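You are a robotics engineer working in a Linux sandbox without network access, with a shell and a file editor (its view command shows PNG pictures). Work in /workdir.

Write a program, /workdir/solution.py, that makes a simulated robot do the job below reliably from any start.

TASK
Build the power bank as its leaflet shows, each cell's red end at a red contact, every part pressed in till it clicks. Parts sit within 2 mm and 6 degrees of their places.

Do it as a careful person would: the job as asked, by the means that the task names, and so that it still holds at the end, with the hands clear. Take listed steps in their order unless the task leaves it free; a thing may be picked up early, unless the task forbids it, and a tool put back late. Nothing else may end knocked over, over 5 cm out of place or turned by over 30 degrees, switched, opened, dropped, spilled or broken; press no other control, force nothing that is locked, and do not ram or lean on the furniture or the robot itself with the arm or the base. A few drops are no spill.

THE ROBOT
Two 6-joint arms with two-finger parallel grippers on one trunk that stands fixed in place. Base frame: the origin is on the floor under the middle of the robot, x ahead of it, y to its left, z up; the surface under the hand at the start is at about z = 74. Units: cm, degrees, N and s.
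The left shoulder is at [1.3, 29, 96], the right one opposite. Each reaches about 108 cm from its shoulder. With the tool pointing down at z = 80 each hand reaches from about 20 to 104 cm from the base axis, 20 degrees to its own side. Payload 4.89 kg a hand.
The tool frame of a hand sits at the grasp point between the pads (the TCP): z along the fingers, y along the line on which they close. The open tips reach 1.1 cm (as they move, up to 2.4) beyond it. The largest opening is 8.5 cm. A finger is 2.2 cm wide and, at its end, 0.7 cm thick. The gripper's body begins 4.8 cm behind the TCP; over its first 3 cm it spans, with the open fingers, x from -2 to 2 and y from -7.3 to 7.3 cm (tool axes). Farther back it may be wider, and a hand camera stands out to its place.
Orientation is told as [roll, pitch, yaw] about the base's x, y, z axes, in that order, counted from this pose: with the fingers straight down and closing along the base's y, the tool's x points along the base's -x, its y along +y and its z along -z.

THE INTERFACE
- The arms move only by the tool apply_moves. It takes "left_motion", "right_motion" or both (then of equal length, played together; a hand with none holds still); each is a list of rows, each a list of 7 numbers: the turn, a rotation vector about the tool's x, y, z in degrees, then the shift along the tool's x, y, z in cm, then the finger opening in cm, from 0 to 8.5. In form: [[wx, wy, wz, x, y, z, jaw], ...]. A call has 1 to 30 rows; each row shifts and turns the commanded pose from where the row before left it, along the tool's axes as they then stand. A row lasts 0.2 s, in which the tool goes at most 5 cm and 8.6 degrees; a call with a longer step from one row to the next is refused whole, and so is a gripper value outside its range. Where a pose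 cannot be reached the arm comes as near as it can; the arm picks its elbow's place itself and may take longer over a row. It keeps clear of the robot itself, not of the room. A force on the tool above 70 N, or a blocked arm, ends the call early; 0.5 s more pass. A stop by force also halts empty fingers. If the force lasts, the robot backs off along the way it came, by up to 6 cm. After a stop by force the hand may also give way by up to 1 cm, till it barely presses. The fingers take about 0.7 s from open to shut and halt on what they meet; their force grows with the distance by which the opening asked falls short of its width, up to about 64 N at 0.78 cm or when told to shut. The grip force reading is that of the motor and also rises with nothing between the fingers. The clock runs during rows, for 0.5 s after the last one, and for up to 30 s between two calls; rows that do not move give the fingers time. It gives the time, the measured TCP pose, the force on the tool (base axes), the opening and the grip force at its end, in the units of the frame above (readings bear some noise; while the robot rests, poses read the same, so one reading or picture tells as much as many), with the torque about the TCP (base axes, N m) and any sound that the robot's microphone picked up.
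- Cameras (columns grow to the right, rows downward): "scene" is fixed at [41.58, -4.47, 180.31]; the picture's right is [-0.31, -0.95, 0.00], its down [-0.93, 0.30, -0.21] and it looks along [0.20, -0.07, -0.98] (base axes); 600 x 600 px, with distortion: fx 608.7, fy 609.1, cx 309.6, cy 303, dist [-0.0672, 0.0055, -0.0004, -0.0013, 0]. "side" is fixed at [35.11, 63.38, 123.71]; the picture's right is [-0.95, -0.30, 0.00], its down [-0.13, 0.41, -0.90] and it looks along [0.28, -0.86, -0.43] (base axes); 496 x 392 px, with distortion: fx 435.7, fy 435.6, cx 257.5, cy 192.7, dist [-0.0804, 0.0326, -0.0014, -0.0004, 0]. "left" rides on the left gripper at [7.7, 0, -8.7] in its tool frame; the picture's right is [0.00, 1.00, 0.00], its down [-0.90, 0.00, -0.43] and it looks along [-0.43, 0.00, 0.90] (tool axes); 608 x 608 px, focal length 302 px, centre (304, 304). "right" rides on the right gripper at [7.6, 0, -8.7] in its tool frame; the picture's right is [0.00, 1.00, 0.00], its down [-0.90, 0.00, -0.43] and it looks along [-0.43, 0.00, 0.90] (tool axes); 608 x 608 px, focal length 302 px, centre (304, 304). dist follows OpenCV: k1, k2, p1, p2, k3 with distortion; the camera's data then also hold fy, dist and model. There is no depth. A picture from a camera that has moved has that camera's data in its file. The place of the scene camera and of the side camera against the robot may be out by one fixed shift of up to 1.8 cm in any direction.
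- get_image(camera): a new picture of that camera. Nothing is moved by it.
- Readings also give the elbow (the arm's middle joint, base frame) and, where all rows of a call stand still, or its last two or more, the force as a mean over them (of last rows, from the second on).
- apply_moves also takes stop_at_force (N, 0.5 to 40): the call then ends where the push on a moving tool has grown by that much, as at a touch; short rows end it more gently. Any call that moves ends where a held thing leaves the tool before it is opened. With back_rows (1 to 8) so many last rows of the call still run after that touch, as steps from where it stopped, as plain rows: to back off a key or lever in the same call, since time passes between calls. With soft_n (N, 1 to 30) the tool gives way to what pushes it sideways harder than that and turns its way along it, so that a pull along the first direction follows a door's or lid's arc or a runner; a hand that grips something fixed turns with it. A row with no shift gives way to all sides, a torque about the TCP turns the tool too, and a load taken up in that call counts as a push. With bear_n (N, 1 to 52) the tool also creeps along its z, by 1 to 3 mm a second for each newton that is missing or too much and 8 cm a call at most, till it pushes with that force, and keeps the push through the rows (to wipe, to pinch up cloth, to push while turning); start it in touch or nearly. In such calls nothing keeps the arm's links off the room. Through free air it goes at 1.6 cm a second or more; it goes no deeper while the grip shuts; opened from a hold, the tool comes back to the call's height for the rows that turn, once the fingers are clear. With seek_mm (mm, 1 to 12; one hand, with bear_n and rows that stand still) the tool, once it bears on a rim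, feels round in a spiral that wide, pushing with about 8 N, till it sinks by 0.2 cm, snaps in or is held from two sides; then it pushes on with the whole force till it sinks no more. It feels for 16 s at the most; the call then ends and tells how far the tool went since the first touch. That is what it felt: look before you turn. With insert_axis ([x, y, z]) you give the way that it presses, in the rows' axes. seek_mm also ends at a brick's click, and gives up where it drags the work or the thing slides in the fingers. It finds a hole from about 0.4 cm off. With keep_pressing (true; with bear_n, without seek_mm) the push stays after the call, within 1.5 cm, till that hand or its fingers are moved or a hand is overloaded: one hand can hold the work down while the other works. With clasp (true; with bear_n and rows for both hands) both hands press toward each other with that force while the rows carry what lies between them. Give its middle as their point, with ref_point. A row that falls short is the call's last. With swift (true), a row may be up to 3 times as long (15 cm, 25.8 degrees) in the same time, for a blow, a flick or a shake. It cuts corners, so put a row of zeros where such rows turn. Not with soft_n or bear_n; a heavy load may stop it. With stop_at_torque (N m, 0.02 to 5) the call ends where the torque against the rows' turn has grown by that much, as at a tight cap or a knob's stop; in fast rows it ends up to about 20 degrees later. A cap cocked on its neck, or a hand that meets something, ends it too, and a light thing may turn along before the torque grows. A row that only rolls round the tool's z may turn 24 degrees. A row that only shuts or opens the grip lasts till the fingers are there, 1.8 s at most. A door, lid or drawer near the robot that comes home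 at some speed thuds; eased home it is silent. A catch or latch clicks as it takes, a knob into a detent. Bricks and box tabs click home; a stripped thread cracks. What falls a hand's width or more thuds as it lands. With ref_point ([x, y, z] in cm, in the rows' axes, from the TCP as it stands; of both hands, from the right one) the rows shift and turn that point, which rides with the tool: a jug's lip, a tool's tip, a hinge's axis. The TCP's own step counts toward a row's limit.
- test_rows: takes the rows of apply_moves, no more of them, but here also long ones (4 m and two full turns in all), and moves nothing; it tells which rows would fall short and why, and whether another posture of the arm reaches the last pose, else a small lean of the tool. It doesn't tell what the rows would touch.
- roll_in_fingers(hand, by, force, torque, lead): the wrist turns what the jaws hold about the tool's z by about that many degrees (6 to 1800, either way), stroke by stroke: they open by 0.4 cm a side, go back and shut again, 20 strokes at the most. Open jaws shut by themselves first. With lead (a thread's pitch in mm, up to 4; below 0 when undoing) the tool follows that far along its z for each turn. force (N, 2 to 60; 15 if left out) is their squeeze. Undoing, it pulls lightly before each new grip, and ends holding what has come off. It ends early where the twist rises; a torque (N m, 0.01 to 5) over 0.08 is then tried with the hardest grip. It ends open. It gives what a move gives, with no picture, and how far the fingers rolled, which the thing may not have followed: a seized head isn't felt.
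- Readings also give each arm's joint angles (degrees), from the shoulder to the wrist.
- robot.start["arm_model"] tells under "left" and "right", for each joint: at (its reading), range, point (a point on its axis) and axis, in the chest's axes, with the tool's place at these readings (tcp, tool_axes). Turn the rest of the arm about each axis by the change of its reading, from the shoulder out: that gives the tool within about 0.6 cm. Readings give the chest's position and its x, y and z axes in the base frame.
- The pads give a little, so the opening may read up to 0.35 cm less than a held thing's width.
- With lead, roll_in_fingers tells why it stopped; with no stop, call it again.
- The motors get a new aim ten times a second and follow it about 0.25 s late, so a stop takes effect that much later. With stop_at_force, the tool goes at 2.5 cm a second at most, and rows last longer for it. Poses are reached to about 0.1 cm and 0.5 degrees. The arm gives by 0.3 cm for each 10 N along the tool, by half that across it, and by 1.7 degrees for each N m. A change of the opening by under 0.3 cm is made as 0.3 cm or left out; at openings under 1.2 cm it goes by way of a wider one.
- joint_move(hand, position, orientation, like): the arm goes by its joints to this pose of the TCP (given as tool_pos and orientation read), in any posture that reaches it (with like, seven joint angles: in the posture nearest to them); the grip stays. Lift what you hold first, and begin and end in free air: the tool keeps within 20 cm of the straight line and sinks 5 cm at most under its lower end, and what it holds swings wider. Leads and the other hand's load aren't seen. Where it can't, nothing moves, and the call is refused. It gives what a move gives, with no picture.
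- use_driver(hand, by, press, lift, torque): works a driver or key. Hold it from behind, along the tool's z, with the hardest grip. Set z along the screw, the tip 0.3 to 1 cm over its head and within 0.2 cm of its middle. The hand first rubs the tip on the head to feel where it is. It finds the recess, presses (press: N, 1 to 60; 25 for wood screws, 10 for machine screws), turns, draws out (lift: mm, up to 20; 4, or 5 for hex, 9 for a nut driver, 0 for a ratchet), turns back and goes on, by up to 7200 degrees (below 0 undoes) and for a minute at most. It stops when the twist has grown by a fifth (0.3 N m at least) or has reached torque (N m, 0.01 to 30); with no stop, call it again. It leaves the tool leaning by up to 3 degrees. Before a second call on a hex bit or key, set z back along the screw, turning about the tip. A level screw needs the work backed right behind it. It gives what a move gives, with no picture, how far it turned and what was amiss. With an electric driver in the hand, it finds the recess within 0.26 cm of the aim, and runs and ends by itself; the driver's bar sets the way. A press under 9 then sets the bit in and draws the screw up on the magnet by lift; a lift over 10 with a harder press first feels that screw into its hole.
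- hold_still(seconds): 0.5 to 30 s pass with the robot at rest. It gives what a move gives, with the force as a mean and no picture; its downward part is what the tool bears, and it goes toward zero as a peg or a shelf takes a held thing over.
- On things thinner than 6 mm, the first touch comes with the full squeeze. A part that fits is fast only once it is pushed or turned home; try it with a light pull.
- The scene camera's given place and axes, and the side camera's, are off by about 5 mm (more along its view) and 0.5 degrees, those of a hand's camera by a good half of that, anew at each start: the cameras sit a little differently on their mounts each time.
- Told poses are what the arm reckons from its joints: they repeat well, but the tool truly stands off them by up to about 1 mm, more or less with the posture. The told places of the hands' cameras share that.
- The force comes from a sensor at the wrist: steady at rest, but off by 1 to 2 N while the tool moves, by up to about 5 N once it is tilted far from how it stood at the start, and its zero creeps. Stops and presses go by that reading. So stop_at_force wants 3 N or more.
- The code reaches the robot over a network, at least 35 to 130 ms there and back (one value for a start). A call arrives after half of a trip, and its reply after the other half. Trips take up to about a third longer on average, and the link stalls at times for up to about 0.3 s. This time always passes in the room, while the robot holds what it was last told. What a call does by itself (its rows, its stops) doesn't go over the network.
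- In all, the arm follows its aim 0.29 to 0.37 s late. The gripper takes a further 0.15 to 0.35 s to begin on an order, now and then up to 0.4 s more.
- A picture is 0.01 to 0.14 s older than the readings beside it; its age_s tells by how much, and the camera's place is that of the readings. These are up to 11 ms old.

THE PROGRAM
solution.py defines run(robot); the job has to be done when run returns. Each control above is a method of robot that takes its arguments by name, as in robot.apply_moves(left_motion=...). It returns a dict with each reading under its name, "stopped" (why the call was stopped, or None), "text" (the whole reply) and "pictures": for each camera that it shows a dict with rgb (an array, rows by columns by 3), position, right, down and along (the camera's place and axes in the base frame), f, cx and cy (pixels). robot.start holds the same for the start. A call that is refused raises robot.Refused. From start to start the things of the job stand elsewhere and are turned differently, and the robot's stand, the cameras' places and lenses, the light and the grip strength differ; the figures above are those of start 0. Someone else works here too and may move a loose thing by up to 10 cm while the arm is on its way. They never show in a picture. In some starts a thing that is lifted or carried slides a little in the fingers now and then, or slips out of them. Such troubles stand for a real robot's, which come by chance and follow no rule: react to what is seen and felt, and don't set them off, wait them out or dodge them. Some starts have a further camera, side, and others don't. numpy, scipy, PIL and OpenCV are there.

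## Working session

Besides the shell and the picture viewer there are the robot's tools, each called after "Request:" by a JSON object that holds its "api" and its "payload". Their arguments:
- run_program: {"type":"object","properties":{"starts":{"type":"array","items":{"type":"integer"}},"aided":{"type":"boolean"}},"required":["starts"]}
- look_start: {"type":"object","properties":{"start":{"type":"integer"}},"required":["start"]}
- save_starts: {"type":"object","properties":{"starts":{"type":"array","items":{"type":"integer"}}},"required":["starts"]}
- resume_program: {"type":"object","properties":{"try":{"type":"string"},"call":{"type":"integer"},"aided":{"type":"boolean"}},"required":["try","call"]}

Start 0 reads:
time: 0.0
left_tool_pos: [55.21, 9.78, 97.86]
left_orientation: [0.0, 0.0, 0.0]
left_force: [0.0, 0.0, 0.0]
left_torque: [0.0, 0.0, 0.0]
left_gripper_width: 8.51
left_grip_force: 0.1
left_joint angles: [20.1, 15.1, 0.0, 97.4, 112.5, 90.0, 20.1]
left_elbow: [16.1, 37.58, 137.0]
right_tool_pos: [70.77, -38.14, 98.27]
right_orientation: [-0.2, -0.1, 0.2]
right_force: [0.0, 0.0, 0.0]
right_torque: [0.0, 0.0, 0.0]
right_gripper_width: 8.51
right_grip_force: 0.0
right_joint angles: [-8.4, 22.7, 0.0, 86.3, 109.1, 90.2, -8.6]
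right_elbow: [22.3, -43.68, 135.2]
chest position: [0.0, -0.0, 95.98]
chest axes: [[1.0, 0.0, 0.0], [0.0, 1.0, 0.0], [0.0, 0.0, 1.0]]
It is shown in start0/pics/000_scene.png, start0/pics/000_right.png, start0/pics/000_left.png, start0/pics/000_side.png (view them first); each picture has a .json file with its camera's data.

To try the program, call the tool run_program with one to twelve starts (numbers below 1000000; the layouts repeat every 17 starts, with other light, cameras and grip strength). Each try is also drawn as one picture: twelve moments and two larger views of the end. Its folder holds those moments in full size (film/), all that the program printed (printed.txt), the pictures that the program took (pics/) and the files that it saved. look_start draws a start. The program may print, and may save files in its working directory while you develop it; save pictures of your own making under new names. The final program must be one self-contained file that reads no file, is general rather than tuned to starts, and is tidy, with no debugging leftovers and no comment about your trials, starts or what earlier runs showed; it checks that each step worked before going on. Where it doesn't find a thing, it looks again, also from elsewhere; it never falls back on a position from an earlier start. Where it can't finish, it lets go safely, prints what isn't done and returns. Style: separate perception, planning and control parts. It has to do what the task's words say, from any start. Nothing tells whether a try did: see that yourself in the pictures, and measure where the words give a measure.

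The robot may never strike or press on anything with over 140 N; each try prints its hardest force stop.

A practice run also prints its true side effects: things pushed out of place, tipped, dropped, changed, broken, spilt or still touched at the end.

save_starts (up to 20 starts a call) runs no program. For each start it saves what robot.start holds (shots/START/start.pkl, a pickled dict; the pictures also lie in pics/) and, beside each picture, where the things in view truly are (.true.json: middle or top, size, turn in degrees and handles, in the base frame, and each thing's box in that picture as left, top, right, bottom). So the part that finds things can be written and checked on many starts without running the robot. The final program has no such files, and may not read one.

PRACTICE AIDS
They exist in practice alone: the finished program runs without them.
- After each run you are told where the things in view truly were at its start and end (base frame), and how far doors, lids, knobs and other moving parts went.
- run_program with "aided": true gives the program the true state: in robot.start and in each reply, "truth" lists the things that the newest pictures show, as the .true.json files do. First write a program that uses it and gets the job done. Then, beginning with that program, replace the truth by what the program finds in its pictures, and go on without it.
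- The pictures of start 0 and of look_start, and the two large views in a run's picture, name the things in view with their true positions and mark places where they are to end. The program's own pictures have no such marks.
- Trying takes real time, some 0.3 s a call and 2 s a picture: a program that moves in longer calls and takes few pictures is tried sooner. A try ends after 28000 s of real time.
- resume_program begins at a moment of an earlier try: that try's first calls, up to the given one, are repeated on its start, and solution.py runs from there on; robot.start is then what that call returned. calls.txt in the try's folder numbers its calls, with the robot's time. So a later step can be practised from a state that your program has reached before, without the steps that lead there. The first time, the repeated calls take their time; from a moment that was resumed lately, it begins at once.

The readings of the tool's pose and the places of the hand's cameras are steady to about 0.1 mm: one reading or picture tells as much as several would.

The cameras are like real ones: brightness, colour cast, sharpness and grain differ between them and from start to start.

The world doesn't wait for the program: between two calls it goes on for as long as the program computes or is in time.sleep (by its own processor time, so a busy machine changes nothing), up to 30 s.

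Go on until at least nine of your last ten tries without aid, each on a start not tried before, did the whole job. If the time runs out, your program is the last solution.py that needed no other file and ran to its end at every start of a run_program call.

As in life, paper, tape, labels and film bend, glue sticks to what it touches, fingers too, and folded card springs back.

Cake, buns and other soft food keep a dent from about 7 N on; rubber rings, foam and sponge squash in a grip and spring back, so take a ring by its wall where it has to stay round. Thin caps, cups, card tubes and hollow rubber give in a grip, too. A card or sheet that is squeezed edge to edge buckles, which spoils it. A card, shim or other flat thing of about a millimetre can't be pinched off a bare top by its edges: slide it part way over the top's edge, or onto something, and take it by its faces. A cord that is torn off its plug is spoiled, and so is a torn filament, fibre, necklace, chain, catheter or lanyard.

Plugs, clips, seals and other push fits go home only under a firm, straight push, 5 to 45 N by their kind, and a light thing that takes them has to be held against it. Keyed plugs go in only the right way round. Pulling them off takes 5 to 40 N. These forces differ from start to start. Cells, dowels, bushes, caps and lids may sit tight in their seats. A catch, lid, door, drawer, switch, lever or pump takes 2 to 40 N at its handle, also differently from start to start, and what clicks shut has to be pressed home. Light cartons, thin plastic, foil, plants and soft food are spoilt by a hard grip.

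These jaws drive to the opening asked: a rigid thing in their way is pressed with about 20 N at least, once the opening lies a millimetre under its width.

```bash
cd /workdir; ls -laR . | head -60; cat start0/pics/*.json; nproc; free -g; python -V
```

```text
.:
total 16
drwxr-xr-x  4 agent agent 4096 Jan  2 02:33 .
drwxr-xr-x 22 root  root  4096 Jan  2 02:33 ..
drwxr-xr-x  2 agent agent 4096 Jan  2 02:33 pics
drwxr-xr-x  3 agent agent 4096 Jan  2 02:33 start0

./pics:
total 8
drwxr-xr-x 2 agent agent 4096 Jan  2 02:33 .
drwxr-xr-x 4 agent agent 4096 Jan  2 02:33 ..

./start0:
total 12
drwxr-xr-x 3 agent agent 4096 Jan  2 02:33 .
drwxr-xr-x 4 agent agent 4096 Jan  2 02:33 ..
drwxr-xr-x 2 agent agent 4096 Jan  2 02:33 pics

./start0/pics:
total 1616
drwxr-xr-x 2 agent agent   4096 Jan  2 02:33 .
drwxr-xr-x 3 agent agent   4096 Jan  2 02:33 ..
-rw-r--r-- 1 agent agent    193 Jan  1  1970 000_left.json
-rw-r--r-- 1 agent agent 389464 Jan  1  1970 000_left.png
-rw-r--r-- 1 agent agent    196 Jan  1  1970 000_right.json
-rw-r--r-- 1 agent agent 464248 Jan  1  1970 000_right.png
-rw-r--r-- 1 agent agent    274 Jan  1  1970 000_scene.json
-rw-r--r-- 1 agent agent 487740 Jan  1  1970 000_scene.png
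-rw-r--r-- 1 agent agent    274 Jan  1  1970 000_side.json
-rw-r--r-- 1 agent agent 275234 Jan  1  1970 000_side.png
{"position": [47.51, 9.81, 106.49], "right": [-0.0006, 1.0, -0.0008], "down": [0.9026, 0.0008, 0.4304], "along": [0.4304, -0.0005, -0.9026], "f": 302.4, "cx": 304.0, "cy": 304.0, "age_s": 0.03}{"position": [63.08, -38.12, 106.92], "right": [-0.0038, 1.0, -0.0033], "down": [0.9022, 0.0048, 0.4312], "along": [0.4312, -0.0013, -0.9022], "f": 302.4, "cx": 304.0, "cy": 304.0, "age_s": 0.031}{"position": [41.58, -4.47, 180.31], "right": [-0.3093, -0.951, 0.0], "down": [-0.929, 0.3022, -0.2136], "along": [0.2031, -0.0661, -0.9769], "f": 608.7, "cx": 309.6, "cy": 303.0, "fy": 609.1, "dist": [-0.0672, 0.0055, -0.0004, -0.0013, 0], "model": "radial", "age_s": 0.02}{"position": [35.11, 63.38, 123.71], "right": [-0.9524, -0.3049, 0.0], "down": [-0.1317, 0.4112, -0.902], "along": [0.275, -0.859, -0.4318], "f": 435.7, "cx": 257.5, "cy": 192.7, "fy": 435.6, "dist": [-0.0804, 0.0326, -0.0014, -0.0004, 0], "model": "radial", "age_s": 0.027}2
               total        used        free      shared  buff/cache   available
Mem:               3           0           3           0           0           3
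Swap:              0           0           0
Python 3.13.15
```

View /workdir/start0/pics/000_scene.png

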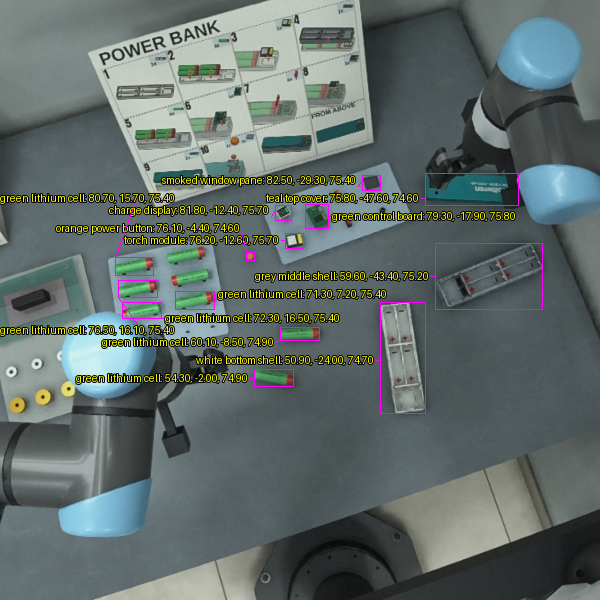

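View /workdir/start0/pics/000_right.png

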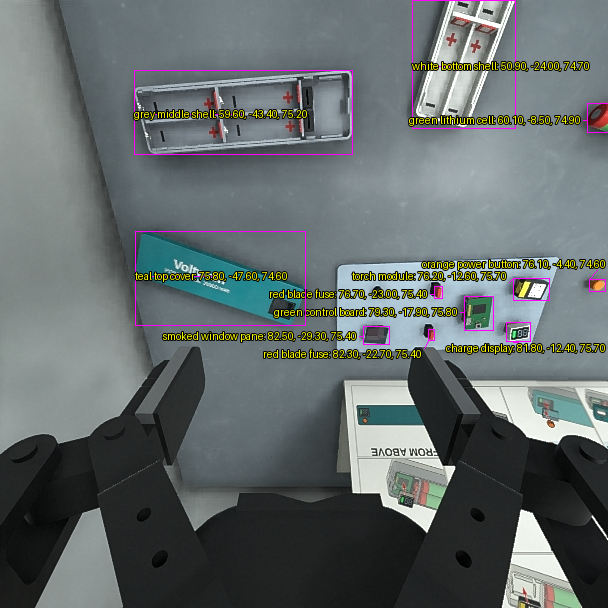

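View /workdir/start0/pics/000_left.png

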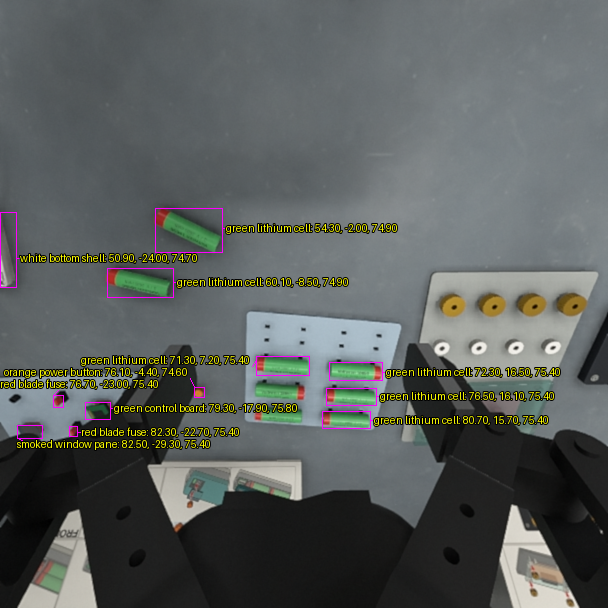

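View /workdir/start0/pics/000_side.png

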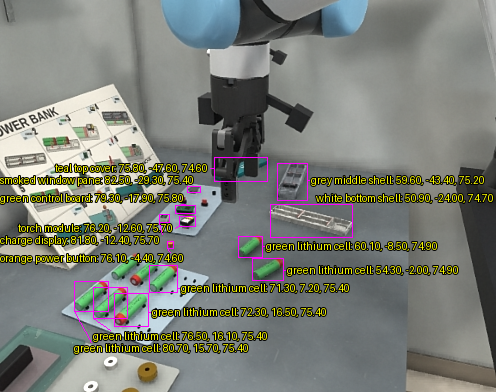

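Request:
{"api": "save_starts", "payload": {"starts": [0,1,2,3,4,5,6,7,8,9,10,11,12,13,14,15,16]}}

```text
shots/0: start.pkl, pics/000_scene.true.json, pics/000_right.true.json, pics/000_left.true.json, pics/000_side.true.json
shots/1: start.pkl, pics/000_scene.true.json, pics/000_right.true.json, pics/000_left.true.json, pics/000_side.true.json
shots/2: start.pkl, pics/000_scene.true.json, pics/000_right.true.json, pics/000_left.true.json, pics/000_side.true.json
shots/3: start.pkl, pics/000_scene.true.json, pics/000_right.true.json, pics/000_left.true.json, pics/000_side.true.json
shots/4: start.pkl, pics/000_scene.true.json, pics/000_right.true.json, pics/000_left.true.json, pics/000_side.true.json
shots/5: start.pkl, pics/000_scene.true.json, pics/000_right.true.json, pics/000_left.true.json, pics/000_side.true.json
shots/6: start.pkl, pics/000_scene.true.json, pics/000_right.true.json, pics/000_left.true.json, pics/000_side.true.json
shots/7: start.pkl, pics/000_scene.true.json, pics/000_right.true.json, pics/000_left.true.json, pics/000_side.true.json
shots/8: start.pkl, pics/000_scene.true.json, pics/000_right.true.json, pics/000_left.true.json, pics/000_side.true.json
shots/9: start.pkl, pics/000_scene.true.json, pics/000_right.true.json, pics/000_left.true.json, pics/000_side.true.json
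shots/10: start.pkl, pics/000_scene.true.json, pics/000_right.true.json, pics/000_left.true.json, pics/000_side.true.json
shots/11: start.pkl, pics/000_scene.true.json, pics/000_right.true.json, pics/000_left.true.json, pics/000_side.true.json
shots/12: start.pkl, pics/000_scene.true.json, pics/000_right.true.json, pics/000_left.true.json, pics/000_side.true.json
shots/13: start.pkl, pics/000_scene.true.json, pics/000_right.true.json, pics/000_left.true.json, pics/000_side.true.json
shots/14: start.pkl, pics/000_scene.true.json, pics/000_right.true.json, pics/000_left.true.json, pics/000_side.true.json
shots/15: start.pkl, pics/000_scene.true.json, pics/000_right.true.json, pics/000_left.true.json, pics/000_side.true.json
shots/16: start.pkl, pics/000_scene.true.json, pics/000_right.true.json, pics/000_left.true.json, pics/000_side.true.json
```

```bash
cd /workdir; ls shots/0 shots/0/pics; cat shots/0/pics/000_scene.true.json; echo; python -c "
import pickle
d=pickle.load(open('shots/0/start.pkl','rb'))
for k,v in d.items():
    if k=='pictures':
        for c,p in v.items(): print(c,{a:(b if a!='rgb' else b.shape) for a,b in p.items()})
    else: print(k,repr(v))
"; pip list 2>/dev/null
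```

```text
shots/0:
pics
start.pkl

shots/0/pics:
000_left.json
000_left.png
000_left.true.json
000_right.json
000_right.png
000_right.true.json
000_scene.json
000_scene.png
000_scene.true.json
000_side.json
000_side.png
000_side.true.json
{"time_s": 0.0, "things": [{"name": "white bottom shell", "centre": [50.9, -24.0, 74.7], "size": [18.6, 5.1, 1.5], "yaw": 169.0, "tilt": 0, "foot_top_z": [74.0, 75.5], "box": [380, 302, 425, 413]}, {"name": "grey middle shell", "centre": [59.6, -43.4, 75.2], "size": [18.6, 5.1, 2.4], "yaw": 94.0, "tilt": 0, "foot_top_z": [74.0, 76.4], "box": [435, 243, 542, 309]}, {"name": "torch module", "centre": [76.2, -12.6, 75.7], "size": [2.8, 2.2, 0.9], "yaw": -96.0, "tilt": 0, "foot_top_z": [75.3, 76.2], "box": [285, 233, 303, 248]}, {"name": "green control board", "centre": [79.3, -17.9, 75.8], "size": [2.7, 4.0, 1.1], "yaw": -82.0, "tilt": 0, "foot_top_z": [75.3, 76.4], "box": [305, 204, 328, 228]}, {"name": "charge display", "centre": [81.8, -12.4, 75.7], "size": [2.2, 1.8, 0.9], "yaw": -78.0, "tilt": 0, "foot_top_z": [75.3, 76.2], "box": [275, 205, 291, 220]}, {"name": "red blade fuse", "centre": [82.3, -22.7, 75.4], "size": [0.4, 1.1, 1.6], "yaw": -88.0, "tilt": 0, "foot_top_z": [74.6, 76.2]}, {"name": "red blade fuse", "centre": [76.7, -23.0, 75.4], "size": [0.4, 1.1, 1.6], "yaw": -88.0, "tilt": 0, "foot_top_z": [74.6, 76.2]}, {"name": "teal top cover", "centre": [75.8, -47.6, 74.6], "size": [18.6, 5.1, 1.3], "yaw": 69.0, "tilt": 0, "foot_top_z": [74.0, 75.3], "box": [425, 173, 518, 205]}, {"name": "smoked window pane", "centre": [82.5, -29.3, 75.4], "size": [2.7, 2.3, 0.3], "yaw": -95.0, "tilt": 0, "foot_top_z": [75.3, 75.6], "box": [362, 175, 380, 190]}, {"name": "orange power button", "centre": [76.1, -4.4, 74.6], "size": [1.2, 1.2,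 1.2], "yaw": -1.0, "tilt": 0, "foot_top_z": [74.0, 75.2], "box": [246, 252, 254, 260]}, {"name": "green lithium cell", "centre": [54.3, -2.0, 74.9], "size": [6.5, 1.8, 1.8], "yaw": -118.0, "tilt": 0, "foot_top_z": [74.0, 75.8], "box": [254, 369, 293, 386]}, {"name": "green lithium cell", "centre": [72.3, 16.5, 75.4], "size": [6.5, 1.8, 1.8], "yaw": 84.0, "tilt": 2, "foot_top_z": [74.5, 76.4], "box": [122, 302, 161, 318]}, {"name": "green lithium cell", "centre": [76.5, 16.1, 75.4], "size": [6.5, 1.8, 1.8], "yaw": -96.0, "tilt": 2, "foot_top_z": [74.5, 76.4], "box": [118, 280, 157, 297]}, {"name": "green lithium cell", "centre": [80.7, 15.7, 75.4], "size": [6.5, 1.8, 1.8], "yaw": -96.0, "tilt": 2, "foot_top_z": [74.5, 76.4], "box": [115, 257, 153, 275]}, {"name": "green lithium cell", "centre": [60.1, -8.5, 74.9], "size": [6.5, 1.8, 1.8], "yaw": -105.0, "tilt": 0, "foot_top_z": [74.0, 75.8], "box": [280, 327, 319, 340]}, {"name": "green lithium cell", "centre": [71.3, 7.2, 75.4], "size": [6.5, 1.8, 1.8], "yaw": -96.0, "tilt": 2, "foot_top_z": [74.5, 76.4], "box": [175, 291, 214, 309]}]}
stopped None
text 'time: 0.0\nleft_tool_pos: [55.21, 9.78, 97.86]\nleft_orientation: [0.0, 0.0, 0.0]\nleft_force: [0.0, 0.0, 0.0]\nleft_torque: [0.0, 0.0, 0.0]\nleft_gripper_width: 8.51\nleft_grip_force: 0.1\nleft_joint angles: [20.1, 15.1, 0.0, 97.4, 112.5, 90.0, 20.1]\nleft_elbow: [16.1, 37.58, 137.0]\nright_tool_pos: [70.77, -38.14, 98.27]\nright_orientation: [-0.2, -0.1, 0.2]\nright_force: [0.0, 0.0, 0.0]\nright_torque: [0.0, 0.0, 0.0]\nright_gripper_width: 8.51\nright_grip_force: 0.0\nright_joint angles: [-8.4, 22.7, 0.0, 86.3, 109.1, 90.2, -8.6]\nright_elbow: [22.3, -43.68, 135.2]\nchest position: [0.0, -0.0, 95.98]\nchest axes: [[1.0, 0.0, 0.0], [0.0, 1.0, 0.0], [0.0, 0.0, 1.0]]'
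time 0.0
left_tool_pos [55.21, 9.78, 97.86]
left_orientation [0.0, 0.0, 0.0]
left_force [0.0, 0.0, 0.0]
left_torque [0.0, 0.0, 0.0]
left_gripper_width 8.51
left_grip_force 0.1
left_joint angles [20.1, 15.1, 0.0, 97.4, 112.5, 90.0, 20.1]
left_elbow [16.1, 37.58, 137.0]
right_tool_pos [70.77, -38.14, 98.27]
right_orientation [-0.2, -0.1, 0.2]
right_force [0.0, 0.0, 0.0]
right_torque [0.0, 0.0, 0.0]
right_gripper_width 8.51
right_grip_force 0.0
right_joint angles [-8.4, 22.7, 0.0, 86.3, 109.1, 90.2, -8.6]
right_elbow [22.3, -43.68, 135.2]
chest position [0.0, -0.0, 95.98]
chest axes [[1.0, 0.0, 0.0], [0.0, 1.0, 0.0], [0.0, 0.0, 1.0]]
scene {'position': array([ 41.58,  -4.47, 180.31]), 'right': array([-0.3093, -0.951 ,  0.    ]), 'down': array([-0.929 ,  0.3022, -0.2136]), 'along': array([ 0.2031, -0.0661, -0.9769]), 'f': 608.7, 'cx': 309.6, 'cy': 303.0, 'fy': 609.1, 'dist': array([-0.0672,  0.0055, -0.0004, -0.0013,  0.    ]), 'model': 'radial', 'age_s': 0.02, 'rgb': (600, 600, 3)}
right {'position': array([ 63.08, -38.12, 106.92]), 'right': array([-0.0038,  1.    , -0.0033]), 'down': array([0.9022, 0.0048, 0.4312]), 'along': array([ 0.4312, -0.0013, -0.9022]), 'f': 302.4, 'cx': 304.0, 'cy': 304.0, 'age_s': 0.031, 'rgb': (608, 608, 3)}
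left {'position': array([ 47.51,   9.81, 106.49]), 'right': array([-6.e-04,  1.e+00, -8.e-04]), 'down': array([9.026e-01, 8.000e-04, 4.304e-01]), 'along': array([ 4.304e-01, -5.000e-04, -9.026e-01]), 'f': 302.4, 'cx': 304.0, 'cy': 304.0, 'age_s': 0.03, 'rgb': (608, 608, 3)}
side {'position': array([ 35.11,  63.38, 123.71]), 'right': array([-0.9524, -0.3049,  0.    ]), 'down': array([-0.1317,  0.4112, -0.902 ]), 'along': array([ 0.275 , -0.859 , -0.4318]), 'f': 435.7, 'cx': 257.5, 'cy': 192.7, 'fy': 435.6, 'dist': array([-0.0804,  0.0326, -0.0014, -0.0004,  0.    ]), 'model': 'radial', 'age_s': 0.027, 'rgb': (392, 496, 3)}
arm_model {'left': {'at': [20.07, 15.06, 0.0, 97.38, 112.47, 89.98, 20.08], 'range': [[-170.0, 170.0], [-95.0, 112.0], [0.0, 0.0], [2.0, 164.0], [-66.0, 273.0], [-170.0, 170.0], [-175.0, 175.0]], 'point': [[6.0, 42.0, 0.0], [1.27, 29.04, 0.0], [1.27, 29.04, 0.0], [16.13, 37.55, 41.04], [50.17, 25.12, 26.07], [45.81, 13.19, 26.07], [55.2, 9.76, 16.08]], 'axis': [[0.0, 0.0, -1.0], [0.3431, 0.9393, 0.0], [0.0, 0.0, 0.0], [0.3431, 0.9393, 0.0], [-0.3431, -0.9393, 0.0], [0.9393, -0.3431, 0.0004], [-0.0003, 0.0004, 1.0]], 'slides': [False, False, False, False, False, False, False], 'tcp': [55.21, 9.75, 1.87], 'tool_axes': [[-1.0, -0.0002, -0.0003], [-0.0002, 1.0, -0.0004], [0.0003, -0.0004, -1.0]]}, 'right': {'at': [-8.44, 22.72, 0.0, 86.26, 109.06, 90.17, -8.62], 'range': [[-170.0, 170.0], [-95.0, 112.0], [0.0, 0.0], [2.0, 164.0], [-66.0, 273.0], [-170.0, 170.0], [-175.0, 175.0]], 'point': [[6.0, -42.0, 0.0], [8.02, -28.35, 0.0], [8.02, -28.35, 0.0], [22.34, -43.72, 39.2], [59.01, -49.15, 26.45], [60.87, -36.59, 26.45], [70.77, -38.09, 16.46]], 'axis': [[0.0, 0.0, 1.0], [0.1467, 0.9892, 0.0], [0.0, 0.0, 0.0], [0.1467, 0.9892, 0.0], [-0.1467, -0.9892, 0.0], [-0.9892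, 0.1467, -0.0013], [0.0009, -0.0032, -1.0]], 'slides': [False, False, False, False, False, False, False], 'tcp': [70.79, -38.14, 2.26], 'tool_axes': [[-1.0, -0.0032, -0.0009], [-0.0032, 1.0, -0.0032], [0.0009, -0.0032, -1.0]]}}
```

```bash
cd /workdir; python -c "
import cv2,numpy,scipy;print(cv2.__version__,numpy.__version__,scipy.__version__)"; which gcc g++ cc; python -c "import matplotlib"; python -c "import torch"; python -c "import sklearn"; mkdir -p tmp; python -c "
import cv2,numpy as np
ims=[cv2.imread(f'shots/{i}/pics/000_scene.png') for i in range(17)]
print([i.shape for i in ims])
ims=[cv2.resize(i,(600,600)) for i in ims]
for k in range(3):
    L=ims[k*6:k*6+6]
    while len(L)<6: L.append(np.zeros_like(L[0]))
    cv2.imwrite(f'tmp/m{k}.png',np.vstack([np.hstack(L[:3]),np.hstack(L[3:])]))
"
```

```text
4.12.0 2.3.5 1.16.1
[(600, 600, 3), (600, 600, 3), (600, 600, 3), (600, 600, 3), (600, 600, 3), (600, 600, 3), (600, 600, 3), (600, 600, 3), (600, 600, 3), (600, 600, 3), (600, 600, 3), (600, 600, 3), (600, 600, 3), (600, 600, 3), (600, 600, 3), (600, 600, 3), (600, 600, 3)]which: no gcc in (/usr/local/sbin:/usr/local/bin:/usr/sbin:/usr/bin:/sbin:/bin)
which: no g++ in (/usr/local/sbin:/usr/local/bin:/usr/sbin:/usr/bin:/sbin:/bin)
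which: no cc in (/usr/local/sbin:/usr/local/bin:/usr/sbin:/usr/bin:/sbin:/bin)
Traceback (most recent call last):
  File "<string>", line 1, in <module>
    import matplotlib
ModuleNotFoundError: No module named 'matplotlib'
Traceback (most recent call last):
  File "<string>", line 1, in <module>
    import torch
ModuleNotFoundError: No module named 'torch'
Traceback (most recent call last):
  File "<string>", line 1, in <module>
    import sklearn
ModuleNotFoundError: No module named 'sklearn'
```

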